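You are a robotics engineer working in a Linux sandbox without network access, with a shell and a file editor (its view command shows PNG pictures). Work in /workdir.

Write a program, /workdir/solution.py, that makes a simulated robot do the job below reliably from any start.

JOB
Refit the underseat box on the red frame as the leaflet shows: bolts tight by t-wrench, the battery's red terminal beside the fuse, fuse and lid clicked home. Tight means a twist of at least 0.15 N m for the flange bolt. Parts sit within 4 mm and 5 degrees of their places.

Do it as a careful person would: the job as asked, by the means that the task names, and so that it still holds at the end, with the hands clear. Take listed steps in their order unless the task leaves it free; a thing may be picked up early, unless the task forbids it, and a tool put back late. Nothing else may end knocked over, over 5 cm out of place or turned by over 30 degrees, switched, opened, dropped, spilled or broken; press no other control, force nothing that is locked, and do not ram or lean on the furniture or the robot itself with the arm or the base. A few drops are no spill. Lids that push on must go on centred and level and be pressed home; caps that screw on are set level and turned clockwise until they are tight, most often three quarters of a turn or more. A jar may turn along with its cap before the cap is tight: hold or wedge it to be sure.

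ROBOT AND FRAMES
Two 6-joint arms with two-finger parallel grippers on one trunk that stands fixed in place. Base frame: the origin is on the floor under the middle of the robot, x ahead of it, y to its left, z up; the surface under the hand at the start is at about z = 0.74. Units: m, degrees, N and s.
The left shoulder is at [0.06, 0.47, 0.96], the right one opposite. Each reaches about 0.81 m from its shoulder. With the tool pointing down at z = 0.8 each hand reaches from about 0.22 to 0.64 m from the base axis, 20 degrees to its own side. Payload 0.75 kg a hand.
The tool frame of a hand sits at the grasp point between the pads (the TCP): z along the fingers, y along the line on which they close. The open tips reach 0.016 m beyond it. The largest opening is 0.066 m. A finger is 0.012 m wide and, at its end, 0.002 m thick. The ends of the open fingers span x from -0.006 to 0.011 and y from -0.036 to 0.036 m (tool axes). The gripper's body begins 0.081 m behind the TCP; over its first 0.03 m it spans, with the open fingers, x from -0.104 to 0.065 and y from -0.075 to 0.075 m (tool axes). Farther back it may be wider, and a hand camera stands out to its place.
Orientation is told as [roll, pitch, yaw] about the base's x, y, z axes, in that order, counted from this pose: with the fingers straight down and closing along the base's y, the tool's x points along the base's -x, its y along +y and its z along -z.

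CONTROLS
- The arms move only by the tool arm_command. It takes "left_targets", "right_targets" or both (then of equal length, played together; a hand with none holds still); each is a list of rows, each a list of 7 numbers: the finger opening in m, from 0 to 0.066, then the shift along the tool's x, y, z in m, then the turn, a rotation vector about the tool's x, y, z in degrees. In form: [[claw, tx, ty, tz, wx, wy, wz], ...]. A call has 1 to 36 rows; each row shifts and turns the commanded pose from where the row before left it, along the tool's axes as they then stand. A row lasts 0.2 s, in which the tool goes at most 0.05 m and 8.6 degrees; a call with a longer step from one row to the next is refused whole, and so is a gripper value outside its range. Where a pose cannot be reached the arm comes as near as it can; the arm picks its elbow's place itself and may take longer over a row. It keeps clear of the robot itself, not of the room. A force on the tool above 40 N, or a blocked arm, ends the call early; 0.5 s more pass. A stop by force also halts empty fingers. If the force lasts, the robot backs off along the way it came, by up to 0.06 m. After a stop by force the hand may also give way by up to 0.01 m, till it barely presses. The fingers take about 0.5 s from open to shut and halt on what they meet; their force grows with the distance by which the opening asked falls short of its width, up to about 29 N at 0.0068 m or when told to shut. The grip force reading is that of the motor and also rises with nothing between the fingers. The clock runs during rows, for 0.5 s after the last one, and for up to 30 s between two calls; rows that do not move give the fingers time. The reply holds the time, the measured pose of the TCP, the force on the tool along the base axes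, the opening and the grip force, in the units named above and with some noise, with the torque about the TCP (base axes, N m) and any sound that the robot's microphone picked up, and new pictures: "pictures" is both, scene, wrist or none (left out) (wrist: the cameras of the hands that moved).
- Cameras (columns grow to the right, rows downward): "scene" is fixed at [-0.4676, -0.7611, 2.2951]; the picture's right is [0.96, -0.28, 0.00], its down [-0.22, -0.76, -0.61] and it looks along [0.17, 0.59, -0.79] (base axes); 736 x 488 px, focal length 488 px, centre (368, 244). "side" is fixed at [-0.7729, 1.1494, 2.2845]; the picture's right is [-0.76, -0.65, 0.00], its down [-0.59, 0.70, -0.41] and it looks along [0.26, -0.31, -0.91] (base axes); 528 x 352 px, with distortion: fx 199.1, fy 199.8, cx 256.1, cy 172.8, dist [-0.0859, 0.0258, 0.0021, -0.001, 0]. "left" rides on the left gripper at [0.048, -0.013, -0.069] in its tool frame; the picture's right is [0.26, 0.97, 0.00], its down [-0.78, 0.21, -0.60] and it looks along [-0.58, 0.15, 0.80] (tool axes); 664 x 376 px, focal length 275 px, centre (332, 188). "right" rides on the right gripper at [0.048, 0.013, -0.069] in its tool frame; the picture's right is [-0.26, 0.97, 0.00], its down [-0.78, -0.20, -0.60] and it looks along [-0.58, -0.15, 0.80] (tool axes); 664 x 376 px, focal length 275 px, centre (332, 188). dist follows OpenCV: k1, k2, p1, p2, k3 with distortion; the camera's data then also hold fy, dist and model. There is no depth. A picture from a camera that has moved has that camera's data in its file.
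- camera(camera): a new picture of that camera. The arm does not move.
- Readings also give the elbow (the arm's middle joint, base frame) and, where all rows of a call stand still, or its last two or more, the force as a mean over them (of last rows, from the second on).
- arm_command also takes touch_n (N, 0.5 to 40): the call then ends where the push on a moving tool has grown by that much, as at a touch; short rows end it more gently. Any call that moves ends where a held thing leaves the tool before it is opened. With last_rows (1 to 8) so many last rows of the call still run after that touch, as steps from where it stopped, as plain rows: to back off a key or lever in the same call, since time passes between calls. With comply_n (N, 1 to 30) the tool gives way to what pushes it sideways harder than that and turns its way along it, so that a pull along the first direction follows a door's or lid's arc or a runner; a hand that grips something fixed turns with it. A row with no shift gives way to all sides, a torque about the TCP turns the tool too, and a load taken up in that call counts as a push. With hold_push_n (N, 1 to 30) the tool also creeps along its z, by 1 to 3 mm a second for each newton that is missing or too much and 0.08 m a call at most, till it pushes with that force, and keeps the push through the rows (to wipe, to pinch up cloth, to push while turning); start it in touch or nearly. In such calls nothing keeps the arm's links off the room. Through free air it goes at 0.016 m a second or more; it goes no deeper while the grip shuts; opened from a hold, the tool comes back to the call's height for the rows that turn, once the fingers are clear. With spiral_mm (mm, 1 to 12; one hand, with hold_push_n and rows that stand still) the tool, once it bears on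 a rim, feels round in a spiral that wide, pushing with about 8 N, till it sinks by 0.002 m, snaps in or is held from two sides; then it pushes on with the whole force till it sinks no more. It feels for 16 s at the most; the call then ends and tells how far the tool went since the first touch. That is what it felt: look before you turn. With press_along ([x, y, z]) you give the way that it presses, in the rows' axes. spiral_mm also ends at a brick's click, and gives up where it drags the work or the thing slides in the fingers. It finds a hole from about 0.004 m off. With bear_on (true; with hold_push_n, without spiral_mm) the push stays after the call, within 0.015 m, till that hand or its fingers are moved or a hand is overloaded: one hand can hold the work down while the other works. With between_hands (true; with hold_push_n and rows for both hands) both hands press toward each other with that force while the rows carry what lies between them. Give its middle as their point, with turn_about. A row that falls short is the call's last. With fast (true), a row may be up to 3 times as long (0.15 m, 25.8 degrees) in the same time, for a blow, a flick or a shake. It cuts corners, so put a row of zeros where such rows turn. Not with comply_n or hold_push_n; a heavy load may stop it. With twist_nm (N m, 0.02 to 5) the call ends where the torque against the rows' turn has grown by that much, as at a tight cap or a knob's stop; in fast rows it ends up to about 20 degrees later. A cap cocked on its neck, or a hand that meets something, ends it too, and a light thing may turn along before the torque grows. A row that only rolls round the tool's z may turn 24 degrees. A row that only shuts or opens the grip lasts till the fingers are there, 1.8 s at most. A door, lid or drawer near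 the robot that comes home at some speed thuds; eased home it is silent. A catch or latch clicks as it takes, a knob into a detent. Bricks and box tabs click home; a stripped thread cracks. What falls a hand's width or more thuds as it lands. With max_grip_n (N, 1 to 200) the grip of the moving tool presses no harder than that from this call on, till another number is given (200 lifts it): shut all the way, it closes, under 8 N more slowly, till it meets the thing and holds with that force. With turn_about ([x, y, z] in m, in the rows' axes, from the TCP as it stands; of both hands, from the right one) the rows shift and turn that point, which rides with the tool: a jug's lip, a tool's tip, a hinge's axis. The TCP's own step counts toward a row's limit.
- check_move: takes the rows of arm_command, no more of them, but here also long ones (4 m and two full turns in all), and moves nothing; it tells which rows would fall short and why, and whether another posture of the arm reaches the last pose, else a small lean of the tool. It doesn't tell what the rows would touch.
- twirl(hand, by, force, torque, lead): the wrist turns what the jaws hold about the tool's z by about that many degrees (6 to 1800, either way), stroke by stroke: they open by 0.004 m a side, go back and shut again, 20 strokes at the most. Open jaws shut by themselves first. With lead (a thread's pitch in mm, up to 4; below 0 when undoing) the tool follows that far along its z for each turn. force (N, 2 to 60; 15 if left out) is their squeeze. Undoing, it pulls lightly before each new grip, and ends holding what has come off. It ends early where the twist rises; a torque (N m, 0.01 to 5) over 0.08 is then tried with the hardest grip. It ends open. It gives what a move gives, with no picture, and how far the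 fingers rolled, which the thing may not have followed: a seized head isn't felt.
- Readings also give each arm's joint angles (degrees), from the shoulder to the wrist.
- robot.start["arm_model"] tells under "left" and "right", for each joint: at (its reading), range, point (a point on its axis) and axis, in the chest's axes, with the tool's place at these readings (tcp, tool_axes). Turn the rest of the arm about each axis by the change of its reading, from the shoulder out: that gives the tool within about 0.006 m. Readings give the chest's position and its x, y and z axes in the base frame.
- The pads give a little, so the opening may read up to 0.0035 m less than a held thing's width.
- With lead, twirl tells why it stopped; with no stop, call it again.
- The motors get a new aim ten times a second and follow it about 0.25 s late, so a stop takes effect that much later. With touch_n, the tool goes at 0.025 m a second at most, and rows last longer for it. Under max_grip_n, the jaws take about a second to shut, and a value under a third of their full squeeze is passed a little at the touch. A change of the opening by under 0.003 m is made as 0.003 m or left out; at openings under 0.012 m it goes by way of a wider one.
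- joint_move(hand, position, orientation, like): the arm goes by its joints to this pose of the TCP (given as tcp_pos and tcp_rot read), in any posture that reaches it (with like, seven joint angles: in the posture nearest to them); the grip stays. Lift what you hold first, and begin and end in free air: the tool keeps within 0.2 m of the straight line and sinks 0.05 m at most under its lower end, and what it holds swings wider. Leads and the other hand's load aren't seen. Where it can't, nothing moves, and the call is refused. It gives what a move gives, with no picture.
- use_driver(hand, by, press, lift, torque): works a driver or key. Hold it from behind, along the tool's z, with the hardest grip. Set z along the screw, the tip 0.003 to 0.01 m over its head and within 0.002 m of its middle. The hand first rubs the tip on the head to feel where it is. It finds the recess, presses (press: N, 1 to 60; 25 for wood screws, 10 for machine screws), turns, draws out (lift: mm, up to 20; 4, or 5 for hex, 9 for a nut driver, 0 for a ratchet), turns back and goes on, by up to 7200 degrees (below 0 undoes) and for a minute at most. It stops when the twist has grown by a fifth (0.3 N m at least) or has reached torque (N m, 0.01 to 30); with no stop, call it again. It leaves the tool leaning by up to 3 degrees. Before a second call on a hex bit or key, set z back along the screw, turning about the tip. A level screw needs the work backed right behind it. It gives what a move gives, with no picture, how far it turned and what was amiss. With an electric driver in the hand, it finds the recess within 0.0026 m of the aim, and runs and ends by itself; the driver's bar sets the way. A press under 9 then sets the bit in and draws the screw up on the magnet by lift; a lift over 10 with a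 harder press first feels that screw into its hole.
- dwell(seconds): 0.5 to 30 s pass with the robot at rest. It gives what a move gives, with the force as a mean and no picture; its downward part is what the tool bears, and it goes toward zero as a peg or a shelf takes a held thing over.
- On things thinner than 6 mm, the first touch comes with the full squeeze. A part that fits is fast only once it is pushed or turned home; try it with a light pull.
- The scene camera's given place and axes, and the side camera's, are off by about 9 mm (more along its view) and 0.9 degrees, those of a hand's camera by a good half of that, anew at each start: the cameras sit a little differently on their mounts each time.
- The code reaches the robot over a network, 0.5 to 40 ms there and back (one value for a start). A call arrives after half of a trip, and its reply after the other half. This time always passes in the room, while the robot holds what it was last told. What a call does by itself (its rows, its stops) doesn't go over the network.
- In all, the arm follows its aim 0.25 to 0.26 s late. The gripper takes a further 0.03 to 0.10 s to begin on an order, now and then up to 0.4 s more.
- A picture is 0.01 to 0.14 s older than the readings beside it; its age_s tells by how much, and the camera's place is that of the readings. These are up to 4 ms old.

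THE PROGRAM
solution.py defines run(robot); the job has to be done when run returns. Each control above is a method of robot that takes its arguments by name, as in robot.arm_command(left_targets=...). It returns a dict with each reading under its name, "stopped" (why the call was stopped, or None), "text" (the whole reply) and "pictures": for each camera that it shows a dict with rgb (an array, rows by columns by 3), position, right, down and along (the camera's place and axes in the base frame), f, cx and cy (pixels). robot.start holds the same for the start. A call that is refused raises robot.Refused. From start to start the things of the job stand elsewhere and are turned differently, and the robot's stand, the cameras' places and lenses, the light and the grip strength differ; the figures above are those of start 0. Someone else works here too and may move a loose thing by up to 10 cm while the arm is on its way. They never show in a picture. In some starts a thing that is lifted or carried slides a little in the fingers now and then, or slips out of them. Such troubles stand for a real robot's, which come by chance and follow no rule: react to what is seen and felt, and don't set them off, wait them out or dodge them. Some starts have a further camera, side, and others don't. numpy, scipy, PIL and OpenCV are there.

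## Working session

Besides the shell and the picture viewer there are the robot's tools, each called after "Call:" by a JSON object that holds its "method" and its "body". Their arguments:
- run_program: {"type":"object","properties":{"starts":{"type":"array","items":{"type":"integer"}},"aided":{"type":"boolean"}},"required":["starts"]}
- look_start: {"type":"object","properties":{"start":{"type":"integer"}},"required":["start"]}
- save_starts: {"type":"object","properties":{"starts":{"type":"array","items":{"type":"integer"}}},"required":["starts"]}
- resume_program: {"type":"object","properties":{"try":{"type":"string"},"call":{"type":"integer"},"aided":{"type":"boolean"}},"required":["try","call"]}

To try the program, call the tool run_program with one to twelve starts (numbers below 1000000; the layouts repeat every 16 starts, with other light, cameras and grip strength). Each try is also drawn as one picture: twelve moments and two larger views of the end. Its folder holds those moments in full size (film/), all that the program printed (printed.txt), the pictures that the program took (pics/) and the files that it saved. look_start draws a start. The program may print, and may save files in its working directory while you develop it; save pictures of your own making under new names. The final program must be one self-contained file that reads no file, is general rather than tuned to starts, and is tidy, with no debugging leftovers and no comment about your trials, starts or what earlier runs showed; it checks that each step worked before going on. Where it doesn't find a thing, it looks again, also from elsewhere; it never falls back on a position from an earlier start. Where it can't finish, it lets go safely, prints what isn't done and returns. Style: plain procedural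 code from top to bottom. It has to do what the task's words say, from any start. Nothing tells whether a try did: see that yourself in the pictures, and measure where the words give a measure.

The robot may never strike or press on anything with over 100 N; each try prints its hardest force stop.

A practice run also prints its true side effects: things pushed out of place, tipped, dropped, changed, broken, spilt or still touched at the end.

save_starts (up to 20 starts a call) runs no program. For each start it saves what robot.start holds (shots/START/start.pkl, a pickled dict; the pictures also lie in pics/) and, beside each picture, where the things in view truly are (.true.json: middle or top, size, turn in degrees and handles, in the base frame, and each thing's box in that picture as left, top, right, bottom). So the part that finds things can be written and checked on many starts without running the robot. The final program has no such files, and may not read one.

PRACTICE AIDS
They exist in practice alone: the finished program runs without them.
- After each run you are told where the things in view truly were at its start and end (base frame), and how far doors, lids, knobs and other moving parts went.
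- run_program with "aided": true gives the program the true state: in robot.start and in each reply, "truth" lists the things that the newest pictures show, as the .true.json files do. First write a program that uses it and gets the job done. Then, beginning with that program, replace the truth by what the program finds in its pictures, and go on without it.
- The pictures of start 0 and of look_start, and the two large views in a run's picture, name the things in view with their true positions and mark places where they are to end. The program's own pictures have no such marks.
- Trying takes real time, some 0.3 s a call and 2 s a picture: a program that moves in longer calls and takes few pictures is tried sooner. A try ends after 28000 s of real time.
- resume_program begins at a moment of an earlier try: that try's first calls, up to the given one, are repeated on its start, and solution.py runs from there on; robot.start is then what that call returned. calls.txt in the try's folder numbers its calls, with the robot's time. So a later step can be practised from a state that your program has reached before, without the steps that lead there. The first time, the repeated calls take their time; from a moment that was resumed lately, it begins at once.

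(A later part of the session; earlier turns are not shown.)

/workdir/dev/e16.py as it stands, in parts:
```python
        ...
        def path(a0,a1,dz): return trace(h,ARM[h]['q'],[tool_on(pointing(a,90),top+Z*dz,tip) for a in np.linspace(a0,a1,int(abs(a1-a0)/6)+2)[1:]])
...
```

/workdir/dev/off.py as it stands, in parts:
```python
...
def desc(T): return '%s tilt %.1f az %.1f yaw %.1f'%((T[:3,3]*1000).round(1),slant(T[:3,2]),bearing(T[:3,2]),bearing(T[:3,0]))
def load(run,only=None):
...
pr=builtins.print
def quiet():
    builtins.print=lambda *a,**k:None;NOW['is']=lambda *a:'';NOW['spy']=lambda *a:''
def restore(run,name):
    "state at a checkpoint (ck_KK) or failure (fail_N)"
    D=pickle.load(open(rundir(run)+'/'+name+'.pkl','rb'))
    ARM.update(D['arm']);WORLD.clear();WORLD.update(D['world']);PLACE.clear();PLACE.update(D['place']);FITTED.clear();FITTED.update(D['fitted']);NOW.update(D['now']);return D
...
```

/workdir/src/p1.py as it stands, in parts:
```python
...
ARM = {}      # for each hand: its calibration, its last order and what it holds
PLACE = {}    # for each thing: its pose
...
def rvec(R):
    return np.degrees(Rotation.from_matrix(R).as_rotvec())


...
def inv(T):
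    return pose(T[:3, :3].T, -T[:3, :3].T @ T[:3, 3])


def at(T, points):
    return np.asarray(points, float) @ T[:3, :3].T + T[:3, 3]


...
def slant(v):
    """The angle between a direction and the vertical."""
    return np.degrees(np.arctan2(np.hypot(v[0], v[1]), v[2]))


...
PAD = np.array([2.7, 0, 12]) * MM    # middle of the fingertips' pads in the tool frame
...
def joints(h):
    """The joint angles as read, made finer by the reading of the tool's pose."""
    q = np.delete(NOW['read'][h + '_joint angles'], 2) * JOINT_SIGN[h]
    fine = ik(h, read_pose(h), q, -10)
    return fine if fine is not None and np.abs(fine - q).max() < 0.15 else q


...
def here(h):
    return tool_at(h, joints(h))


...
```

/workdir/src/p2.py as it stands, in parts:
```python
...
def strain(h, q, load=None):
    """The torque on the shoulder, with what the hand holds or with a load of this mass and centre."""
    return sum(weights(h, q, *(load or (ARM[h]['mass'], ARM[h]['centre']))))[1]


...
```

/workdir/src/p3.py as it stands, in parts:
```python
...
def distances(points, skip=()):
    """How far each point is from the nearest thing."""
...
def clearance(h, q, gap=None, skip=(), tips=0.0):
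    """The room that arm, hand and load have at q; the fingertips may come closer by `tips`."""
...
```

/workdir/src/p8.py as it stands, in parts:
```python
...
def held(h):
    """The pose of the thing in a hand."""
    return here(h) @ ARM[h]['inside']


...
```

```bash
cd /workdir; cat src/p7b.py src/p7c.py; cat dev/off.py
```

```text
# ----------------------------------------------------------- finding things

def plan_edges(view, corner, size, z, pixel, contrast):
    """The edges in a plan view: their strength, and a vector with twice the angle of their normal."""
    flat, covered, _ = plan_view(view, log_image(view), corner, size, z, pixel)
    yy, xy, xx = products(flat)
    strength = np.sqrt(xx + yy) + 1e-6
    return np.dstack([xx + yy, xx - yy, 2 * xy]) / (strength * (strength + contrast))[..., None], covered


def edge_map(views, corner, size, z, pixel):
    """The edges that the views agree on at the level z."""
    total, count = np.zeros((*size, 2), np.float32), np.zeros((*size, 1), np.float32)
    for view in views:
        edges, covered = plan_edges(view, corner, size, z, pixel, 0.04)
        covered = cv2.erode(covered, np.ones((3, 3)))[..., None]
        total += edges[..., 1:] * covered
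        count += covered
    return total / (count + 1)


def peaks(image, window):
    found = np.argwhere((image == cv2.dilate(image, np.ones((window, window)))) & (image > 0))
    return found[np.argsort(-image[tuple(found.T)])]


def yellowness(colours):
    return np.minimum(colours[..., 0], colours[..., 1]) - colours[..., 2]


def specks(name, views, centre, reach, z):
    """The places on the level z where the views agree on something yellow like the fuse, or with edges all
    round like a bolt, and how marked each of them is."""
    pixel = 1.5 * MM
    corner, size = np.asarray(centre[:2]) - reach, tuple(int(n) for n in 2 * reach * np.ones(2) / pixel)
    layers = []
    for view in views:
        if name == 'fuse':
            flat, covered, _ = plan_view(view, log_image(view), corner, size, z, pixel)
            marked = 150 * cv2.GaussianBlur(yellowness(flat), (0, 0), 4)
        else:
            edges, covered = plan_edges(view, corner, size, z, pixel, 0.1)
            edges = cv2.GaussianBlur(edges, (0, 0), 1.8)
            marked = 500 * (edges[..., 0] - np.hypot(edges[..., 1], edges[..., 2]))
        layers.append(np.uint8(np.where(cv2.erode(covered, np.ones((9, 9))), np.clip(marked, 0, 254), 255)))
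    layers = np.sort(layers, 0)
    count = np.sum(layers < 255, 0)
    median = cv2.blur(np.float32(np.take_along_axis(layers, count[None] // 2, 0)[0] * (count > 2)), (3, 3))
    return [(median[i, j], np.r_[corner + np.array([i, j]) * pixel, z]) for i, j in peaks(median, 9)[:500]]


def candidates(views, model, centre, reach, floor):
    """Where a shape may stand on a floor within `reach` of a place: the edges that it shows from above are
    matched with those of the views."""
    P = resting(model, np.eye(3), np.zeros(3))
    above = dict(camera=pose(DOWN, 0.8 * Z), free=np.ones((HEIGHT, WIDTH)))
    points, normals, weights = seen_edges(above, model, P)
    near = np.abs(points[:, 2:] - points[:, 2]) < 0.0045
    chosen = near[np.argmax(near @ weights)]
    points, normals, weights = points[chosen], normals[chosen] * [-1, 1], weights[chosen]
    radius = np.linalg.norm(points[:, :2], axis=1).max()
    pixel = np.clip(radius / 40, MM, 2 * MM)
    half = int(radius / pixel) + 3
    corner = np.asarray(centre[:2]) - reach - half * pixel
    size = tuple(int(n) for n in 2 * (reach * np.ones(2) / pixel + half) + 1)
    edges = edge_map(views, corner, size, NOW['table'] + floor + points[:, 2].mean(), pixel)
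    best, best_yaw = -1, 0
    for yaw in np.arange(0, 360, np.degrees(2.5 * pixel / radius)):
        template = np.zeros((2 * half + 1, 2 * half + 1, 2), np.float32)
        double = np.radians(2 * (bearing(normals.T) + yaw))
        cells = np.round(points @ rz(yaw).T / pixel).astype(int) + half
        np.add.at(template, (cells[:, 0], cells[:, 1]), np.c_[np.cos(double), np.sin(double)] * weights[:, None])
        match = cv2.matchTemplate(edges, cv2.GaussianBlur(template, (0, 0), 0.8), cv2.TM_CCORR) / weights.sum()
        best, best_yaw = np.maximum(best, match), np.where(match > best, yaw, best_yaw)
    return [pose(rz(best_yaw[i, j]), np.r_[corner + (np.array([i, j]) + half) * pixel, NOW['table'] + floor]) @ P
            for i, j in peaks(best, 13)[:3]]


BOLTS = ['bolt %d' % n for n in (1, 2, 3, 4)]
BENCH = np.array([0.52, 0]), np.array([0.28, 0.66])    # the middle and the half size of what the hands can reach
SURE = 0.27                                            # a large thing that fits with this score is there
COLOURS = np.array([[1, 1, 1], [2, 0, -2], [-1, 2, -1]]).T * [1 / 3, 0.7, 0.7]


def put(name, P):
    """Note where a thing is."""
    PLACE[name] = P
    WORLD[name] = kind(name)['blocks'](P)


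def middle(name, P=None):
    return at(PLACE[name] if P is None else P, np.array(kind(name)['centre']) * MM)


def floors(place):
    """The heights of what a small thing at about a place may lie on."""
    heights = place[2] + np.arange(-24, 16, 0.5) * MM
    columns = [np.r_[xy, 0] + heights[:, None] * Z for xy in ring(6, 4) * MM + place[:2]]
    solid = [heights[distances(column, BOLTS + ['fuse', 'astray']) < 0] for column in columns]
    return {inside[-1] for inside in solid if len(inside)}


def levels(name):
    """The heights above the table on which a thing may lie, once it has been carried about."""
    if name == 'box':
        return np.array([0, BOX_RISE, 45, 80, PLATE_TOP]) * MM
    in_box = [4.4, COLLAR_TOP] + ([] if 'lies' in kind(name) else [34, 99.5])
    return np.array([0] + [BOX_RISE + z for z in in_box if 'box' in FITTED]) * MM


def redness(views, points):
    colours = [cv2.remap(view['rgb'], np.float32(project(view['camera'], points))[None], None, cv2.INTER_LINEAR)
               for view in views]
    return np.mean(np.log(np.array(colours) + 25.0) @ [1, -0.5, -0.5])


def distinctness(view, model, T):
    """How much the colours within a shape's outline differ from all around it, and suit the thing: the fuse
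    is yellow, and a bolt is not brown."""
    pixels = np.clip(project(view['camera'], at(T, model['points'])), 0, [WIDTH - 1, HEIGHT - 1])
    corner = np.maximum(pixels.min(0) - 10, 0).astype(int)
    part = tuple(slice(a, int(b) + 10) for a, b in zip(corner, pixels.max(0)))[::-1]
    free, image = view['free'][part], log_image(dict(rgb=view['rgb'][part]))
    mask = np.zeros_like(free)
    for faces in model['solids']:
        own = (model['points'] @ faces[:, :3].T - faces[:, 3]).max(1) < 0.1 * MM
        cv2.fillConvexPoly(mask, cv2.convexHull(np.int32((pixels[own] - corner) * 8 + 0.5)), 1, shift=3)
    away = cv2.distanceTransform(1 - mask, cv2.DIST_L2, 3)
    inside, around = image[cv2.erode(mask, np.ones((3, 3))) * free > 0], image[(away > 2.5) & (away < 8)]
    if min(len(inside), len(around)) < 10:
        return 0
    gaps = np.percentile(cdist(inside[::len(inside) // 300 + 1] @ COLOURS, around @ COLOURS), 3, axis=1)
    alien = 1.2 - 2 * np.percentile(yellowness(inside), 75) if model is FUSE else np.percentile(inside @ [1, 0, -1], 75)
    return 0.5 * np.mean(gaps / (gaps + 0.08)) - 0.3 * max(0, alien)


def likeness(name, views, T):
    """The pose near T of the fuse or a bolt, and how well its edges and colours bear it out."""
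    model = kind(name)['model']
    T, score = refine(views, model, T, [1, 1, 0.7, 3, 3, 6], (1.3, 1, 1, 0, 0, 0))
    return T, score + sum(distinctness(view, model, T) for view in views) / max(len(views), 1)


def ruled_out(name, P):
    """A small thing cannot be inside another, nor where the fingers keep missing it; and a collar of the box
    only looks like a bolt on its head."""
    centre = middle(name, P)
    collar = cdist(at(inv(PLACE['box']), [centre])[:, :2], HOLES * MM).min() < 0.005 and P[2, 2] < -0.9
    misses = sum(np.linalg.norm(centre - other) < 0.008 for other in NOW['missed'])
    return collar or misses > 2 or distances(centre[None], ('table', 'astray', name))[0] < 0.002


def fit_small(name, views, place):
    """The pose and likeness of a bolt or fuse that lies, in whatever way, close to a place."""
    K, views = kind(name), showing(views, place)[:3]
    grid = np.pad(lattice((-11, 11), (-11, 11), (0, 0), 1.4) / MM, ((0, 0), (0, 3)))
    fits = []
    for R in K['lies']:
        found = []
        for floor, yaw in product(floors(place), range(0, 360 if abs(R[2, 2]) < 0.9 else 180, 18)):
            T = resting(K['model'], rz(yaw) @ R, np.r_[place[:2], floor])
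            scores = edge_scores(views, K['model'], T, grid, 1.3)[0]
            found.append((scores.max(), shift(grid[scores.argmax(), :3] * MM) @ T))
        fits += [likeness(name, views, T) for _, T in sorted(found, key=lambda fit: -fit[0])[:3]]
    return max((fit for fit in fits if not ruled_out(name, fit[0])), key=lambda fit: fit[1], default=(shift(place), 0))


def fit_large(name, views, P):
    """The pose of a thing that stands at about P, or there the other way round, and its score."""
    views = showing(views, middle(name, P))[:6]
    spread = [2.5, 2.5, 1, 0.3, 0.3, 1.5] if P[2, 3] < NOW['table'] + 0.01 else [4, 4, 7, 4, 4, 2.5]
    P, score = max((refine(views, kind(name)['model'], P @ pose(rz(turn)), spread) for turn in (0, 180)),
                   key=lambda fit: fit[1])
    if name == 'battery' and views:
        pad = lattice((-16, 6), (34, 54), (86.7, 86.7), 4)
        if redness(views, at(P, pad)) > redness(views, at(P, pad * [1, -1, 1])):
            P, score = refine(views, BATTERY, P @ pose(rz(180)), spread)
    return P, score


def find_large(name, views, centre, reach, heights):
    """Find a thing in the views, within `reach` of a place and at one of some heights above the table."""
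    fits = [fit_large(name, views, P) for floor in heights
            for P in candidates(views, kind(name)['model'], centre, reach, floor)]
    P, score = max(fits, key=lambda fit: fit[1], default=(None, 0))
    print('   found', name, P is not None and desc(P), round(score, 2))  # DBG
    if score > SURE:
        put(name, P)
    return score > SURE


def find_small(names, views, centre, reach, heights):
    """Look closer at each place where the views hint at the fuse or a bolt, until these are all found."""
    hints = [(mark, place) for floor in heights
             for mark, place in specks(names[0], views, centre, reach, NOW['table'] + floor + 0.009)
             if any(abs(place[2] - z - 0.005) < 0.011 for z in floors(place))
             and distances(place + np.outer([0.008, 0.02], Z), ('table', 'rack', 'astray')).min() > 0.003]
    likely, certain = kind(names[0])['scores']
    close, tried, fits = [], [], []
    for _, place in sorted(hints, key=lambda hint: -hint[0]):
        if sum(score > certain for _, score in fits) == len(names) or len(tried) > 12 + 25 * np.max(reach):
            break
        if any(np.linalg.norm(place - other) < 0.007 for other in tried):
            continue
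        tried.append(place)
        if len(showing(close, place, 0.26)) < 2:
            close = close[-20:] + look(place, 0.19, 2, ('astray',), (0, 35))
        P, score = fit_small(names[0], close, place)
        print('   speck', names[0], (place * 1000).round(), desc(P), round(score, 2), NOW['is'](names[0], P))  # DBG
        same = [fit for fit in fits if np.linalg.norm(middle(names[0], fit[0]) - middle(names[0], P)) < 0.011]
        if score > max([likely] + [fit[1] for fit in same]):
            fits = [fit for fit in fits if not any(fit is other for other in same)] + [(P, score)]
    for name, (P, _) in zip(names, sorted(fits, key=lambda fit: -fit[1])):
        put(name, P)
    return len(fits) >= len(names)


def map_room(marks):
    """From the marks of the survey: the free part of the bench, the leaning leaflet and the room's side."""
    R = rz(wrap(bearing(PLACE['frame'][:3, 0]), 90))
    bench = marks[np.abs(marks[:, 2] - NOW['table']) < 0.002] @ R
    low, high = np.percentile(bench, (0.3, 99.7), axis=0) / MM
    NOW['spots'] = lattice((low[0] + 25, high[0] - 25), (low[1] + 25, high[1] - 25), [NOW['table'] / MM] * 2, 15) @ R.T
    side = min(-620, low[1] - 70, at(PLACE['box'], outline('box'))[:, 1].min() / MM - 70)
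    WORLD['room'] = [TRUNK, block(np.eye(4), (-600, 600), (-1200, side), (0, 2000))]
    heights = marks[:, 2] - NOW['table']
    raised = marks[(heights > 0.025) & (heights < 0.13) & (distances(marks, ('table',)) > 0.02)] - Z * NOW['table']
    best = (0,)
    for yaw in np.arange(-40, 40, 0.5):
        T = pose(rz(yaw) @ ry(-LEAFLET_SLOPE), Z * NOW['table'])
        local = raised @ T[:3, :3]
        for depth in local[::len(local) // 100 + 1, 2]:
            flat = local[np.abs(local[:, 2] - depth) < 0.003]
            best = max(best, (len(flat), T, flat), key=lambda b: b[0])
    if best[0] > 7:
        (_, right, front), (_, left, _) = np.percentile(best[2], (2, 98), axis=0) / MM
        foot = -front / np.tan(np.radians(LEAFLET_SLOPE))
        WORLD['room'].append(block(best[1], (foot, foot + 335), (min(right, left - 450), max(left, right + 450)),
                                   (front - 200, front + 6)))


def explore():
    """Calibrate the arms and find everything."""
    WORLD.clear()
    PLACE.clear()
    WORLD['room'] = UNSEEN
    views = survey()
    marks = calibrate(views)
    for name in ('frame', 'box', 'battery', 'lid', 'rack', 'wrench'):
        if not find_large(name, views, *BENCH, [STAND_FLOOR * MM * (name == 'wrench')]):
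            raise Failed('the %s was not found' % name)
    stand = pose(rz(bearing(PLACE['rack'][:3, 0])), np.r_[PLACE['wrench'][:2, 3], NOW['table']])
    put('stand', stand)
    map_room(marks)
    if not all([find_small(names, views, *BENCH, [0]) for names in (['fuse'], BOLTS)]) and NOW['chance'] < 2:
        raise Failed('the fuse or a bolt was not found')


def seek(name):
    """Find a thing that isn't where it was: around that place, else anywhere on the bench or in the box."""
    def find(views, centre, reach):
        if 'lies' in kind(name):
            return find_small([name], views, centre, reach, levels(name))
        return find_large(name, views, centre, reach, levels(name))

    WORLD.pop(name, None)
    found = False
    if name in PLACE:
        last = middle(name)
        size = np.linalg.norm(outline(name) - np.array(kind(name)['centre']) * MM, axis=1).max() / MM
        below = last - np.outer(np.arange(0, 0.6, 0.005), Z)
        centre = below[np.argmax(distances(below) < 0.01)]
        top = (centre[2] - NOW['table']) / MM + min(2 * size, 120)
        WORLD['astray'] = [block(shift(np.r_[centre[:2], NOW['table']]), *[(-size - 100, size + 100)] * 2, (0, top))]
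        found = find(look(centre, 0.3, 6, list(WORLD), (0, 30)), centre, 0.14)
    if not found and 'box' in FITTED:
        views = [view for x in (-110, 0, 100) for view in
                 look(at(PLACE['box'], np.array([x, 0, 5]) * MM), 0.28, 3, ('astray',), (0, 20))]
        found = find(views, middle('box'), 0.2)
    found = found or find(survey(), *BENCH)
    WORLD.pop('astray', None)
    if not found:
        raise Failed('the %s was not found' % name)


def in_place(name, views):
    """Tell if the views show a thing about where it is believed to be, and note where exactly."""
    if 'lies' in kind(name):
        P, score = fit_small(name, views, middle(name))
    else:
        P, score = refine(showing(views, middle(name)), kind(name)['model'], PLACE[name], [3, 3, 0.5, 0.2, 0.2, 2.5])
    if views: print('   see', name, desc(P), round(score, 2), NOW['is'](name, P))  # DBG
    there = score > kind(name).get('scores', [SURE])[0]
    if there:
        put(name, P)
    return there


def locate(name):
    """Look where a thing is now, and also its large neighbours: someone may have moved them."""
    for attempt in range(3):
        if name in WORLD:
            views = look(middle(name), 0.16 if 'lies' in kind(name) else 0.22, 2, (name,))
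            if in_place(name, views):
                break
        seek(name)
    else:
        raise Failed('the %s was not found' % name)
    for other in ('battery', 'lid'):
        if other != name and other not in FITTED and np.linalg.norm((middle(other) - middle(name))[:2]) < 0.27:
            if not (other in WORLD and (in_place(other, showing(views, middle(other), 0.3))
                                        or in_place(other, look(middle(other), 0.25, 2, (other,))))):
                seek(other)
"offline access to the program's functions"
import pickle,sys,glob,time,json
for _f in sorted(glob.glob('/workdir/src/p*.py')): exec(compile(open(_f).read(),_f,'exec'))
exec(open('/workdir/dev/c0.py').read().split('def cal0')[0])
np.set_printoptions(precision=4,suppress=True,linewidth=200)
class Dummy:
    def __init__(s,n): s.start=pickle.load(open(f'/workdir/shots/{n}/start.pkl','rb'))
    Refused=RuntimeError
    def joint_move(s,**k): return s.start
def cal0():
    for h in HANDS: ARM[h]['base'],ARM[h]['offsets'],ARM[h]['mount']=[np.array(a) for a in CAL0[h]]
begin(Dummy(0));cal0()
def rundir(run): return glob.glob('/workdir/runs/%03d_*'%int(run))[0] if str(run).isdigit() else '/workdir/runs/'+run
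def oldviews(run,calls=None):
    L=pickle.load(open(rundir(run)+'/log.pkl','rb'));V=[]
    for i,(n,kw,e,cmd) in enumerate(L):
        if 't' in e: NOW['read']=e
        for h,p in e.get('pictures',{}).items():
            if h in HANDS and (calls is None or i in calls): V.append(place_view(dict(hand=h,rgb=p['rgb'],q=joints(h),gap=opening(h),call=i)))
    return V
def gam(im,g=0.7): return (255*(im/255)**g).astype(np.uint8)
def overlay(v,model,T,size=300,margin=12,g=0.8,solids=(),col=(0,255,0)):
    P,n,w=seen_edges(v,model,T,solids);al=project(v['camera'],at(T,model['points']))
    c=np.clip((al.min(0)+al.max(0))/2,0,[663,375]);r=min(np.ptp(al,axis=0).max()/2+margin,330);s=size/(2*r)
    M=np.array([[s,0,size/2-s*c[0]],[0,s,size/2-s*c[1]]])
    im=cv2.warpAffine(gam(v['rgb'],g),M,(size,size),flags=cv2.INTER_CUBIC)
    for p in project(v['camera'],P)*s+M[:,2]: cv2.circle(im,tuple(np.clip(p*4,-9999,9999).round().astype(int).tolist()),4,col,-1,shift=2)
    return im
def sheet(ims,cols=4,sc=1,labels=None,out='/workdir/tmp/a.png'):
    ims=[cv2.resize(np.ascontiguousarray(i),None,fx=sc,fy=sc,interpolation=cv2.INTER_AREA if sc<1 else cv2.INTER_CUBIC) for i in ims]
    h=max(i.shape[0] for i in ims);w=max(i.shape[1] for i in ims)
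    M=np.zeros((h*((len(ims)+cols-1)//cols),w*cols,3),np.uint8)
    for j,i in enumerate(ims):
        if i.ndim==2: i=np.dstack([i]*3)
        i=i.copy()
        if labels is not None: cv2.putText(i,str(labels[j]),(3,14),0,0.5,(255,255,0),1)
        M[(j//cols)*h:(j//cols)*h+i.shape[0],(j%cols)*w:(j%cols)*w+i.shape[1]]=i
    cv2.imwrite(out,M[:,:,::-1])
def desc(T): return '%s tilt %.1f az %.1f yaw %.1f'%((T[:3,3]*1000).round(1),slant(T[:3,2]),bearing(T[:3,2]),bearing(T[:3,0]))
def load(run,only=None):
    D=pickle.load(open(rundir(run)+'/log.pkl','rb'));ARM.update(D['arm']);[ARM[h].setdefault('bias',np.zeros(3)) for h in HANDS];WORLD.clear();WORLD.update(D['world']);NOW.update(D['now'])
    PLACE.clear();PLACE.update(D.get('place',{}));TENSORS.clear();NOW['extra']=D.get('extra')
    F=sorted((f for f in glob.glob(rundir(run)+'/pics/*t.png')),key=lambda f:int(f.split('/')[-1].split('_')[0]))[-len(D['pics']):]
    for i,v in enumerate(D['pics']):
        v['number']=(run,i)
        if 'rgb' not in v and (only is None or only(v)): v['rgb']=cv2.imread(F[i])[:,:,::-1].copy();assert v['hand'] in F[i]
        if 'rgb' in v: v['free']=free_pixels(v['hand'],v['gap'])
    return D['pics'],D['log']
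def views0():
    "the 153 calibrated views of start 0 before anything was moved"
    V,R,*_=pickle.load(open('/workdir/tmp/kba_full.pkl','rb'));W=[]
    for v,T in zip(V,R[0]): W.append(dict(hand=v['h'],rgb=v['rgb'],camera=T,gap=v['gap'],free=free_pixels(v['h'],v['gap']),call=len(W)))
    return W
def seeing(V,p,far=0.3,border=40):
    out=[]
    for v in V:
        u=project(v['camera'],p);d=np.linalg.norm(v['camera'][:3,3]-p)
        if d<far and border<u[0]<664-border and border<u[1]<376-border and v['free'][int(u[1]),int(u[0])] and (p-v['camera'][:3,3])@v['camera'][:3,2]>0: out.append((d,len(out),v))
    return [v for _,_,v in sorted(out)]
def fitdims(groups,build,p,spread,steps=(1,0.5,0.25),solids=()):
    "groups: list of [views,T]"
    p=dict(p)
    def sc(p):
        m=build(**p);return np.mean([edge_scores(V,m,T,np.zeros((1,6)),0,solids)[0][0] for V,T in groups])
    for st in steps:
        for g in groups: g[1]=refine(g[0],build(**p),g[1],spread,(1,0,0,0),solids)[0]
        best=sc(p)
        for k in p:
            for d in(st,-st):
                while True:
                    n=dict(p);n[k]+=d;s=sc(n)
                    if s<=best: break
                    p,best=n,s
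        print(p,round(best,4),[desc(g[1]) for g in groups])
    return p
def ortho(v,O,ex,ey,w,h,res):
    W,H=int(w/res),int(h/res);T=v['camera']
    A=np.c_[np.array(ex)*res,np.array(ey)*res,np.array(O)-np.array(ex)*res*(W-1)/2-np.array(ey)*res*(H-1)/2-T[:3,3]]
    return cv2.warpPerspective(v['rgb'],LENS@T[:3,:3].T@A,(W,H),flags=cv2.INTER_CUBIC|cv2.WARP_INVERSE_MAP)
def grid(im,res,step=0.01,c=(0,0),sg=(1,1)):
    im=im.copy();H,W=im.shape[:2]
    us=[[(int(round((k*step-c[ax])*sg[ax]/res+(N-1)/2)),k) for k in range(-200,200)] for ax,N in((0,W),(1,H))]
    for ax,N in((0,W),(1,H)):
        us[ax]=[(u,k) for u,k in us[ax] if 0<=u<N]
        for u,k in us[ax]:
            if k%2==0: cv2.putText(im,str(int(round(k*step*1000))),(u-10,12) if ax==0 else (2,u+4),0,0.35,(0,255,255),1)
    for u,_ in us[0]:
        for w,_ in us[1]: im[w,u]=(0,255,0)
    return im
import builtins
pr=builtins.print
def quiet():
    builtins.print=lambda *a,**k:None;NOW['is']=lambda *a:'';NOW['spy']=lambda *a:''
def restore(run,name):
    "state at a checkpoint (ck_KK) or failure (fail_N)"
    D=pickle.load(open(rundir(run)+'/'+name+'.pkl','rb'))
    ARM.update(D['arm']);WORLD.clear();WORLD.update(D['world']);PLACE.clear();PLACE.update(D['place']);FITTED.clear();FITTED.update(D['fitted']);NOW.update(D['now']);return D
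def topview(x=(0.15,0.8),y=(-0.7,0.7),res=0.001,extra=(),out='/workdir/tmp/a.png'):
    xs,ys=np.arange(x[1],x[0],-res),np.arange(y[1],y[0],-res);im=np.zeros((len(xs),len(ys),3),np.uint8)+30
    for name,bl in WORLD.items():
        for b in bl:
            from scipy.spatial import HalfspaceIntersection
            c=np.linalg.lstsq(b[:3,:3],(b[:3,3]-b[3:,3])/2,rcond=None)[0]
            P=HalfspaceIntersection(b*[1,1,1,-1],c).intersections
            uv=np.int32(np.c_[(y[1]-P[:,1])/res,(x[1]-P[:,0])/res]);cv2.polylines(im,[cv2.convexHull(uv)],True,(int(min(255,80+(P[:,2].max()-0.74)*1500)),200,200))
    for P,col in extra:
        for p in P: cv2.circle(im,(int((y[1]-p[1])/res),int((x[1]-p[0])/res)),1,col,-1)
    cv2.imwrite(out,im[:,:,::-1])
```

```bash
cd /workdir; ls runs | tail -12; ls runs/062_start0 runs/062_start5 runs/062_start9 runs/062_start14 | grep -v '^$' | tr '\n' ' '; cat tmp/j5.py; grep -n -v settle runs/062_start5/debug.txt | sed -n 20,80p | cut -c1-220
```

```text
061_start3
061_start7
061_start8
061_start9
062_start0
062_start1
062_start14
062_start4
062_start5
062_start6
062_start8
062_start9
runs/062_start0: calls.txt ck_00.pkl ck_01.pkl ck_02.pkl ck_03.pkl ck_04.pkl ck_05.pkl ck_06.pkl ck_07.pkl debug.txt fail_513.pkl fail_522.pkl fail_531.pkl fail_540.pkl fail_549.pkl film film.png log.pkl pics printed.txt solution.py runs/062_start14: calls.txt ck_00.pkl ck_01.pkl ck_02.pkl ck_03.pkl ck_04.pkl ck_05.pkl ck_06.pkl ck_07.pkl debug.txt fail_644.pkl fail_654.pkl fail_663.pkl fail_672.pkl fail_681.pkl film film.png log.pkl pics printed.txt solution.py runs/062_start5: calls.txt ck_00.pkl ck_01.pkl debug.txt fail_175.pkl fail_202.pkl fail_209.pkl fail_217.pkl fail_224.pkl film film.png log.pkl pics printed.txt solution.py runs/062_start9: calls.txt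 ck_00.pkl ck_01.pkl ck_02.pkl ck_03.pkl ck_04.pkl ck_05.pkl ck_06.pkl ck_07.pkl ck_08.pkl ck_09.pkl ck_11.pkl debug.txt fail_893.pkl fail_894.pkl fail_895.pkl fail_896.pkl fail_897.pkl fail_914.pkl fail_915.pkl fail_916.pkl fail_917.pkl fail_918.pkl film film.png log.pkl pics printed.txt solution.py import sys;sys.path.insert(0,'/workdir/dev')
from off import *
import off
quiet()
RUNS={0:'042_start0',1:'060_start1',2:'060_start2',3:'061_start3',4:'060_start4',5:'060_start5',6:'060_start6',7:'061_start7',8:'061_start8',9:'061_start9',10:'060_start10',11:'061_start11',12:'061_start12',13:'060_start13',14:'061_start14',15:'061_start15'}
def endings_for(name):
    B=PLACE['box']
    if name in BOLTS:
        seat=shift(hole('box',BOLTS.index(name),COLLAR_TOP)+0.0048*Z)
        stages = (0, 0), (0, 20), (0, 40), (0.03, 40), (0.03, 20), (0.03, 0)
        return [[up(z) @ seat @ pose(rz(yaw - turn)) for z, turn in stages] for yaw in range(0, 360, 15)],seat
    if name=='battery':
        seat=B @ shift(np.array([-111.9, 0, 4.4]) * MM);return [lifts(up(0.015) @ seat, 0.1)],seat
    if name=='fuse':
        e=[lifts(B @ pose(rz(yaw), (SOCKET - 14 * Z) * MM), 0.06) for yaw in (0, 180)];return e,up(-0.003)@e[0][0]
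    if name=='lid':
        seat=B @ shift(np.array([-107, 0, 99.5]) * MM);return [lifts(seat, 0.04)],seat
    if name=='box':
        seat = level(PLACE['frame']) @ up(BOX_RISE * MM);return [lifts(up(0.02) @ seat, 0.125)],seat
def setup(k):
    restore(RUNS[k],'ck_01');NOW.setdefault('tried',[]);NOW.setdefault('missed',[]);NOW['limit']=STALL
    for h in HANDS: ARM[h]['q']=parked(h);hold(h)
    for n,P in list(PLACE.items()): put(n,P)
def chain_of(name,endings,P):
    out=[]
    for leg in range(6):
        h,how,T,places,left=plan(name,P,endings)
        hz=hazard(name,T,how['gap']);sl=slide(h,name,P,T)
        c=efforts(h,name,how,endings,places);k=(c+left).argmin()
        out.append('%s%s%s c%.1f'%(h[0],' hz%.1f'%hz if hz>0.5 else '',' slide%d'%len(sl) if sl else '',c[k]))
        if k<len(endings): return out
        P=places[k-len(endings)];put(name,P);out.append('(%d,%d,%d)'%tuple(P[:3,3]*1000))
    return out+['LOOP']
if __name__=='__main__':
  for k in map(int,sys.argv[1:]):
    setup(k);pr('layout',k,'frame',(PLACE['frame'][:2,3]*1000).round())
    for name in ['box']+BOLTS+['battery','fuse','lid']:
        e,seat=endings_for(name);t=time.time()
        try: r=' '.join(chain_of(name,e,PLACE[name]))
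        except Failed as x: r='FAILED'
        pr('  ',name,r,'%.0fs'%(time.time()-t),flush=True)
        put(name,seat);FITTED.add(name)
23:   box at 0.135 [  0.4   0.7 136.6] tilt 0.0 az -170.7 yaw -0.1 strain 11.494992027083901
24:   hold box [-1.3 -0.2  0.3] tilt 0.3 az 38.8 yaw 0.0 0.49 0.0048 tilt 0 | TRUE off [0.1 1.3 3.6] yaw -90 tilt 1
26:   box at 0.122 [  0.8  -0.7 123.4] tilt 0.2 az 43.3 yaw -0.1 strain 11.486940913545698
27:   hold box [ 1.2 -0.3 -1. ] tilt 0.6 az 157.5 yaw -0.1 0.48 0.0048 tilt 0 | TRUE off [0.9 0.8 2.8] yaw -90 tilt 1
29:   box at 0.075 [-0.6 -0.3 77.2] tilt 0.3 az 32.4 yaw 0.1 strain 11.66181786441548
30:   hold box [ 0.4  0.2 -0.2] tilt 0.1 az 5.8 yaw -0.1 0.48 0.0048 tilt 0 | TRUE off [-0.3 -0.   2.2] yaw -90 tilt 1
32:   box at 0.03 [ 0.   2.7 41.2] tilt 0.8 az 11.7 yaw -0.9 strain 11.810812214004924
33:   [174 arm_command] stopped in row 5 (right hand): the force on the tool passed its limit at 48 N (the readings are from after the stop); the commanded pose is now the measured one
34: ['traced', 'fit_box', 'line', 'follow', 'send']
35:Trouble: the right arm was stopped in row 5 (right hand): the force on the tool passed its limit at 48 N (the readings are from after the stop); the commanded pose is now the measured one
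36:   put down box [ 405.4 -329.8  740. ] tilt 0.0 az 0.0 yaw 0.0
37:   see box [597.4  12.5 799.7] tilt 2.3 az -73.2 yaw -90.1 0.08 | none
38:   found box [594.2   0.9 754.1] tilt 0.7 az -3.0 yaw -90.0 0.49
39:   see box [594.7   1.1 754.7] tilt 0.5 az 7.2 yaw -90.0 0.52 | TRUE off [0.2 0.1 2.8] yaw -90 tilt 0
40: ['traced', 'fit_box', 'fetch', 'plan']
41:Trouble: no hand can bring the box to its place
42:   see box [594.3   0.5 754.3] tilt 0.8 az 3.1 yaw -90.2 0.52 | TRUE off [ 0.1 -0.4  2.5] yaw -90 tilt 0
43: ['traced', 'fit_box', 'fetch', 'plan']
44:Trouble: no hand can bring the box to its place
45:   see box [593.4   1.1 753.9] tilt 0.6 az -7.1 yaw -89.7 0.5 | TRUE off [-1.1 -0.   2.1] yaw -90 tilt 0
46: ['traced', 'fit_box', 'fetch', 'plan']
47:Trouble: no hand can bring the box to its place
48:   see box [594.5   1.  754.4] tilt 0.7 az 2.9 yaw -89.9 0.52 | TRUE off [0.2 0.  2.6] yaw -90 tilt 0
49: ['traced', 'fit_box', 'fetch', 'plan']
50:Trouble: no hand can bring the box to its place
51:== step -1 end call 227 t 601.4 cpu 175 pics 88 11:09:21
52:Not done: the box on the frame, lining up the box, starting bolt 1, starting bolt 2, starting bolt 3, starting bolt 4, tightening bolt 1, tightening bolt 2, tightening bolt 3, tightening bolt 4, the wrench back in its
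53:RESULT t 603.3 cpu 175 calls 229 pics 88 troubles ['the right arm was stopped in row 5 (right hand): the force on the tool', 'no hand can bring the box to its place', 'no hand can bring the box to its place', 'no hand
```

```bash
cd /workdir; export OMP_NUM_THREADS=1; sed -n 14,36p runs/062_start5/debug.txt | cut -c1-200; cat > tmp/k1.py <<'E'
import sys;sys.path.insert(0,'/workdir/dev')
from off import *
quiet()
V,L=load('062_start5',lambda v:False)
for i in range(158,182):
    c,kw,r=L[i]
    if 'right_tcp_pos' in r: pr(i+1,c,len(kw.get('right_targets',[])),r['t'],r['right_tcp_pos'],r['right_tcp_rot'],np.delete(r['right_joint angles'],2),r['right_wrist_force'],r['right_ft_torque'],r['right_finger_gap'],r['stopped'] and 'STOP')
D=restore('062_start5','fail_175')
h='right';q=joints(h);pr(desc(held(h)),clearance(h,q,skip=('load',)),strain(h,q))
pr(desc(PLACE['frame']))
P=at(here(h),ARM[h]['held']);d=distances(P);pr(np.sort(d)[:5],P[d.argsort()[:5]])
pr(ARM[h]['grip'])
E
python tmp/k1.py
```

```text
   ring [-0.2  0.3  0.3] 0.31
   ring [ 0.3  0.1 -0.6] 0.34
   see box [ 512.5 -380.1  738.5] tilt 0.4 az -6.3 yaw -93.9 0.49 | TRUE off [-1.1  0.8  0.7] yaw -94 tilt 0
   pre box right [ 407.  -421.5  833.7] tilt 149.8 az 73.5 yaw 82.9 [ 0.3 -0.1 -0. ] 0.58 | TRUE off [-0.9  0.8  0.7] yaw -94 tilt 0
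   settle True 0 [-0.5 -0.2  0.6] [-0.  -0.   0.2]
   settle False 2 [-0.7 -0.8  0.2] [-0.9 -0.   0.3]
   hold box [ 13.9  -7.4 -10.8] tilt 10.1 az 154.1 yaw 0.9 0.41 0.0034 tilt 10 | TRUE off [ 0.6 -0.   4.4] yaw -93 tilt 10
   hold box [ 22.3  -8.1 -17.2] tilt 13.3 az 151.6 yaw -1.5 0.44 0.0046 tilt 9 | TRUE off [0.6 0.6 2. ] yaw -93 tilt 8
   settle True 1 [ 0.7 -0.4  1.6] [-0.  -0.  -0.1]
   box at 0.135 [  0.4   0.7 136.6] tilt 0.0 az -170.7 yaw -0.1 strain 11.494992027083901
   hold box [-1.3 -0.2  0.3] tilt 0.3 az 38.8 yaw 0.0 0.49 0.0048 tilt 0 | TRUE off [0.1 1.3 3.6] yaw -90 tilt 1
   settle True 0 [-0.6 -0.9  1.4] [ 0.1  0.1 -0.1]
   box at 0.122 [  0.8  -0.7 123.4] tilt 0.2 az 43.3 yaw -0.1 strain 11.486940913545698
   hold box [ 1.2 -0.3 -1. ] tilt 0.6 az 157.5 yaw -0.1 0.48 0.0048 tilt 0 | TRUE off [0.9 0.8 2.8] yaw -90 tilt 1
   settle True 1 [-0.1  0.4  2.2] [0.3 0.2 0.1]
   box at 0.075 [-0.6 -0.3 77.2] tilt 0.3 az 32.4 yaw 0.1 strain 11.66181786441548
   hold box [ 0.4  0.2 -0.2] tilt 0.1 az 5.8 yaw -0.1 0.48 0.0048 tilt 0 | TRUE off [-0.3 -0.   2.2] yaw -90 tilt 1
   settle False 4 [ 2.8 -0.7 11.2] [ 0.8  0.2 -0.9]
   box at 0.03 [ 0.   2.7 41.2] tilt 0.8 az 11.7 yaw -0.9 strain 11.810812214004924
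   [174 arm_command] stopped in row 5 (right hand): the force on the tool passed its limit at 48 N (the readings are from after the stop); the commanded pose is now the measured one
 ['traced', 'fit_box', 'line', 'follow', 'send']
Trouble: the right arm was stopped in row 5 (right hand): the force on the tool passed its limit at 48 N (the readings are from after the stop); the commanded pose is now the measured one
   put down box [ 405.4 -329.8  740. ] tilt 0.0 az 0.0 yaw 0.0
160 arm_command 0 386.1 [0.4949, -0.0591, 0.9761] [22.1, 52.7, -81.3] [33.6 25.5 87.4 62.7 35.1 82.4] [0.2, 0.3, -6.6] [-0.27, 0.66, -0.02] 0.0048 None
161 arm_command 12 389.7 [0.4982, -0.0605, 0.9271] [22.5, 52.7, -81.5] [33.3 29.9 90.4 73.2 32.  69.9] [2.1, 0.5, -7.6] [-0.4, 0.58, -0.01] 0.0048 None
162 arm_command 3 390.9 [0.497, -0.0592, 0.9282] [22.3, 53.1, -81.3] [33.4 29.9 90.4 73.8 32.3 69.5] [-0.8, -0.4, -5.4] [-0.41, 0.62, 0.03] 0.0048 None
164 arm_command 0 394.6 [0.4972, -0.0591, 0.9286] [22.4, 53.2, -81.3] [33.4 29.9 90.3 73.9 32.3 69.4] [-0.1, -0.4, -5.2] [-0.37, 0.6, 0.03] 0.0048 None
166 arm_command 0 399.0 [0.4971, -0.059, 0.9289] [22.4, 53.2, -81.3] [33.4 29.9 90.3 73.9 32.3 69.4] [0.4, -0.3, -5.9] [-0.4, 0.66, 0.03] 0.0048 None
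168 arm_command 0 404.6 [0.4971, -0.0589, 0.9291] [22.5, 53.2, -81.2] [33.4 29.9 90.3 74.  32.4 69.4] [0.5, -0.1, -5.9] [-0.42, 0.62, 0.04] 0.0048 None
169 arm_command 12 408.3 [0.4999, -0.0604, 0.8914] [22.2, 53.3, -82.6] [33.4 33.7 91.9 83.  30.4 59.7] [-7.2, -4.7, 3.8] [-2.21, 0.96, -1.16] 0.0048 None
170 arm_command 3 409.4 [0.4997, -0.0601, 0.8917] [22.3, 53.4, -82.4] [33.4 33.7 91.9 83.1 30.6 59.5] [-4.8, -5.3, 5.9] [-2.1, 1.09, -0.56] 0.0048 None
171 arm_command 3 410.5 [0.4991, -0.0593, 0.8911] [22.3, 53.2, -82.0] [33.4 33.8 91.8 82.6 30.6 59.7] [-14.9, -9.8, 5.3] [-1.79, 0.9, -1.05] 0.0048 None
172 arm_command 3 411.7 [0.5002, -0.0594, 0.8915] [22.4, 53.4, -82.5] [33.4 33.8 91.7 83.2 30.4 59.6] [-11.9, -9.9, 12.2] [-3.37, 1.08, -1.51] 0.0048 None
173 arm_command 3 412.8 [0.4999, -0.0592, 0.8912] [22.4, 53.3, -82.3] [33.4 33.9 91.7 82.9 30.5 59.7] [-10.2, -8.7, 13.9] [-3.64, 1.46, -1.53] 0.0048 None
174 arm_command 11 414.2 [0.5027, -0.0599, 0.8939] [21.9, 54.4, -83.6] [33.2 33.8 91.8 84.7 30.5 59.2] [0.2, -2.1, 4.8] [-2.33, 0.99, -0.18] 0.005 STOP
175 joint_move 0 415.0 [0.5018, -0.06, 0.8943] [21.7, 54.5, -83.5] [33.1 33.7 91.8 84.5 30.9 59.2] [1.2, -0.8, -3.9] [-1.45, 0.8, -0.12] 0.0048 None
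176 arm_command 0 415.9 [0.4996, -0.0573, 0.8945] [21.8, 54.5, -83.2] [33.5 33.7 91.8 84.6 30.7 59.2] [1.5, -0.2, -6.7] [-0.27, 0.77, 0.42] 0.0048 None
177 arm_command 3 423.0 [0.4991, -0.0565, 0.8952] [21.9, 54.5, -83.1] [33.6 33.6 91.8 84.6 30.7 59.2] [-0.4, 0.5, -6.9] [-0.37, 0.53, -0.1] 0.005 None
178 arm_command 3 424.1 [0.4976, -0.0556, 0.8948] [22.0, 54.3, -82.7] [33.7 33.7 91.8 84.2 30.7 59.4] [-1.4, -1.1, -0.6] [0.02, 0.04, 0.06] 0.017 None
179 arm_command 6 425.9 [0.498, -0.0559, 0.9233] [21.9, 54.6, -82.7] [33.6 30.7 90.8 78.1 31.5 66.6] [4.7, 1.9, -2.5] [-0.06, 0.01, 0.2] 0.017 None
180 arm_command 2 426.8 [0.498, -0.0557, 0.9237] [22.0, 54.7, -82.7] [33.6 30.7 90.8 78.4 31.6 66.5] [-0.3, 0.0, -3.4] [0.02, -0.02, -0.13] 0.029 None
181 arm_command 26 432.6 [0.2837, -0.4505, 1.0995] [-0.2, -15.0, 4.9] [  5.1 -34.8 114.8  -0.2  85.1   0.2] [1.1, -0.8, -0.3] [0.09, -0.26, 0.07] 0.029 None
182 arm_command 0 437.5 [0.2836, -0.4501, 1.0995] [0.2, -15.0, 4.8] [  4.9 -34.8 114.8   0.2  85.1   0. ] [1.1, 0.8, 0.5] [-0.07, 0.07, -0.03] 0.029 None
[598.7   0.9 798.6] tilt 2.1 az -71.9 yaw -91.5 0.0028917304991588066 11.80760661528777
[594.5   0.4 739.9] tilt 0.1 az 141.0 yaw -90.0
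[-0.006  -0.0055 -0.0052 -0.0045 -0.0035] [[0.6785 0.1203 0.8439]
 [0.6812 0.1012 0.8432]
 [0.6732 0.1413 0.8447]
 [0.6839 0.0822 0.8425]
 [0.6865 0.0631 0.8418]]
{'tool': array([[-0.8657,  0.0975, -0.491 ,  0.0484],
       [ 0.0457,  0.9921,  0.1165, -0.1031],
       [ 0.4985,  0.0785, -0.8634,  0.0945],
       [ 0.    ,  0.    ,  0.    ,  1.    ]]), 'width': 0.0035, 'gap': 0.03, 'dislike': np.float64(0.8277777777777778), 'seats': True}
```

View /workdir/runs/062_start5/film.png

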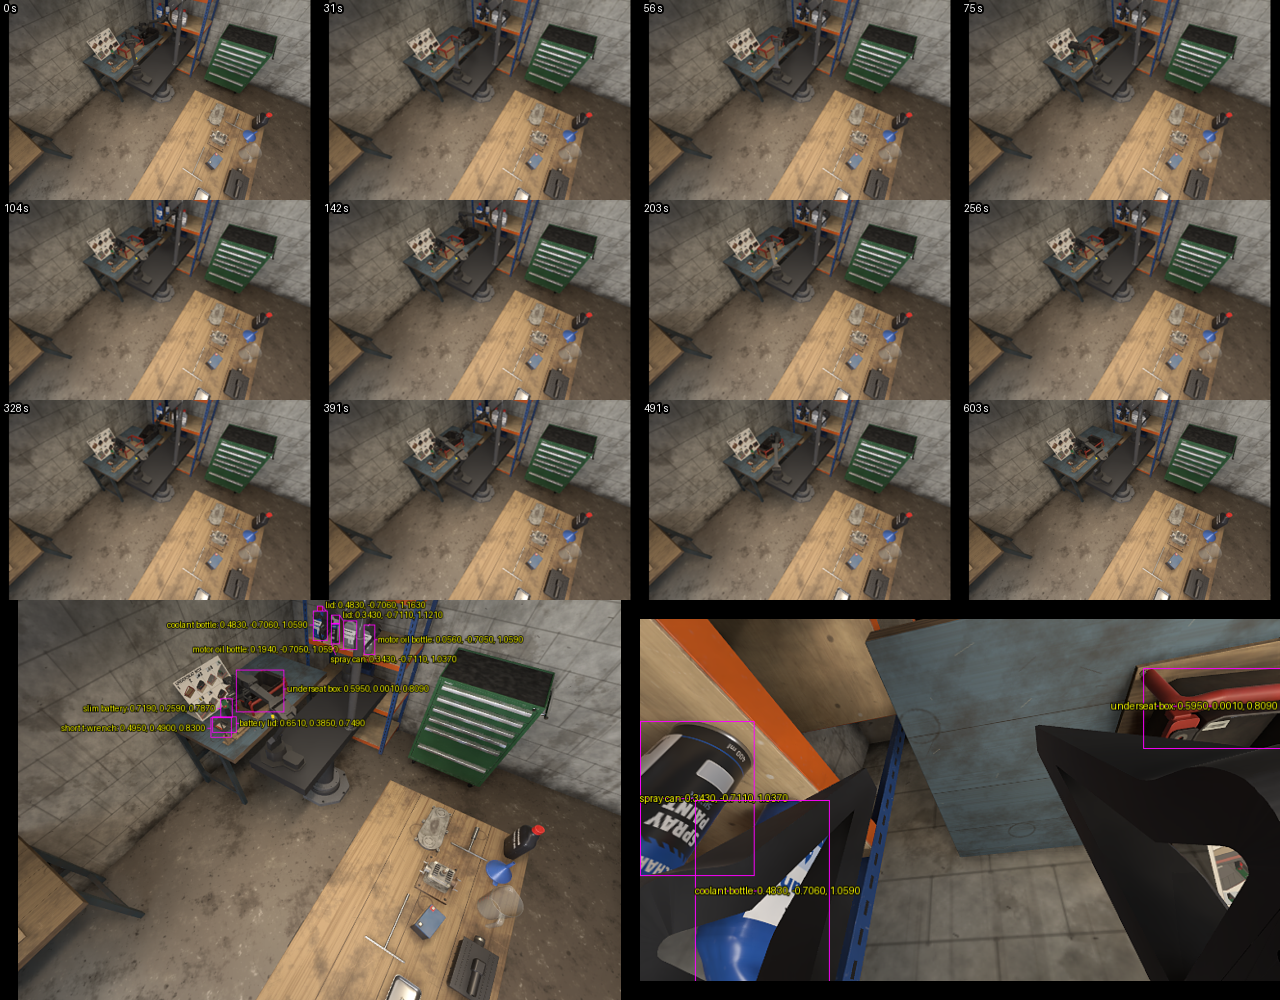

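```bash
cd /workdir; export OMP_NUM_THREADS=1; cat > tmp/k2.py <<'E'
import sys;sys.path.insert(0,'/workdir/dev')
from off import *
quiet()
for f in sorted(glob.glob('/workdir/runs/0[56]*/log.pkl')):
    try: D=pickle.load(open(f,'rb'))
    except Exception as e: continue
    E=[e for e in D.get('extra',[]) if len(e)==8 and e[2]==sys.argv[1]]
    out=[];last=None
    for n,k,name,h,I0,I,T,how in E:
        if how is not last and (last is None or np.abs(how['tool']-last['tool']).max()>1e-9):
            out.append('| %s pad%s lean%.0f:'%(h[0],(at(how['tool'],PAD)*1000).round().astype(int),slant(-how['tool'][:3,2])))
        last=how
        r=rvec((I@how['tool'])[:3,:3]);p=at(inv(I),PAD)-at(how['tool'],PAD)
        out.append('%.0f/%.0f/%.0fmm'%(r[1],r[0],np.linalg.norm(p)*1000))
    if out: pr(f.split('/')[-2],' '.join(out))
E
python tmp/k2.py box; python tmp/k2.py battery
```

```text
061_start11 | r pad[ 14 -99  85] lean4: 9/3/1mm 16/7/2mm 16/8/2mm 16/8/2mm 16/8/3mm
061_start12 | r pad[  40 -102   85] lean30: -3/-9/2mm 1/-7/1mm 1/-7/1mm 1/-7/0mm 2/-6/1mm
061_start14 | r pad[ 14 -99  85] lean4: -1/7/2mm -2/8/1mm -2/8/2mm -2/8/2mm -2/8/2mm
061_start15 | r pad[ 14 -99  85] lean11: 0/-7/1mm 1/-7/1mm 1/-7/0mm 1/-7/0mm 1/-7/0mm
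061_start3 | r pad[ 14 -99  85] lean30: 0/-7/1mm 1/-7/1mm 1/-7/1mm 1/-7/2mm 1/-7/3mm
061_start7 | r pad[ 14 -99  85] lean4: -1/7/2mm -2/8/2mm -1/7/2mm -2/8/2mm -2/8/2mm
061_start8 | r pad[ 14 -99  85] lean11: -10/5/3mm -9/8/2mm -10/8/2mm -10/8/2mm -10/8/2mm
061_start9 | r pad[ 14 -99  85] lean4: -2/7/1mm -5/8/1mm -5/8/1mm -5/8/1mm -5/8/1mm
062_start0 | r pad[ 14 -99  85] lean30: -1/7/3mm -1/7/2mm -2/8/2mm -1/7/3mm -1/8/3mm
062_start1 | r pad[ 14 -99  85] lean4: -1/7/2mm -2/8/2mm -2/8/2mm -2/8/2mm -2/8/1mm
062_start14 | r pad[ 14 -99  85] lean4: -2/7/1mm -2/8/1mm -2/8/1mm -2/8/1mm -2/8/1mm
062_start4 | r pad[ 14 -99  85] lean30: -1/7/2mm | r pad[ 14 -99  85] lean11: 1/-7/3mm 1/-7/1mm 1/-7/2mm 1/-7/1mm 1/-7/1mm
062_start5 | r pad[  40 -102   85] lean30: -9/4/2mm -22/7/2mm -22/7/3mm -22/7/2mm -22/7/2mm
062_start6 | r pad[ 14 -99  85] lean20: -1/7/4mm -1/8/3mm -1/8/3mm -2/8/3mm -2/8/3mm
062_start8 | r pad[ 14 -99  85] lean11: -9/4/1mm -10/8/2mm -10/8/2mm -10/7/2mm -10/8/1mm
062_start9 | r pad[ 14 -99  85] lean4: -2/8/1mm -1/8/1mm -1/8/1mm -1/8/1mm -1/7/1mm
061_start11 | l pad[ 0  0 70] lean35: 0/0/1mm | l pad[ 0  0 70] lean25: -1/-2/1mm -0/-0/2mm
061_start12 | l pad[ 0  0 70] lean25: 1/-0/1mm 0/-0/1mm
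061_start15 | l pad[ 0  0 70] lean25: 0/-0/2mm | l pad[ 0  0 70] lean25: -1/-0/0mm -1/0/1mm
061_start3 | l pad[ 0  0 70] lean12: 0/1/1mm 0/0/1mm
061_start7 | l pad[ 0  0 70] lean35: -0/0/2mm -0/-0/2mm
062_start1 | l pad[ 0  0 70] lean35: 1/-0/1mm | l pad[ 0  0 70] lean42: 1/1/1mm 0/-0/0mm
062_start4 | l pad[ 0  0 70] lean35: -0/-1/1mm 0/-0/1mm
062_start6 | l pad[ 0  0 70] lean35: -1/-0/1mm 1/-0/5mm
062_start8 | l pad[ 0  0 70] lean0: 1/1/2mm -0/1/2mm
```

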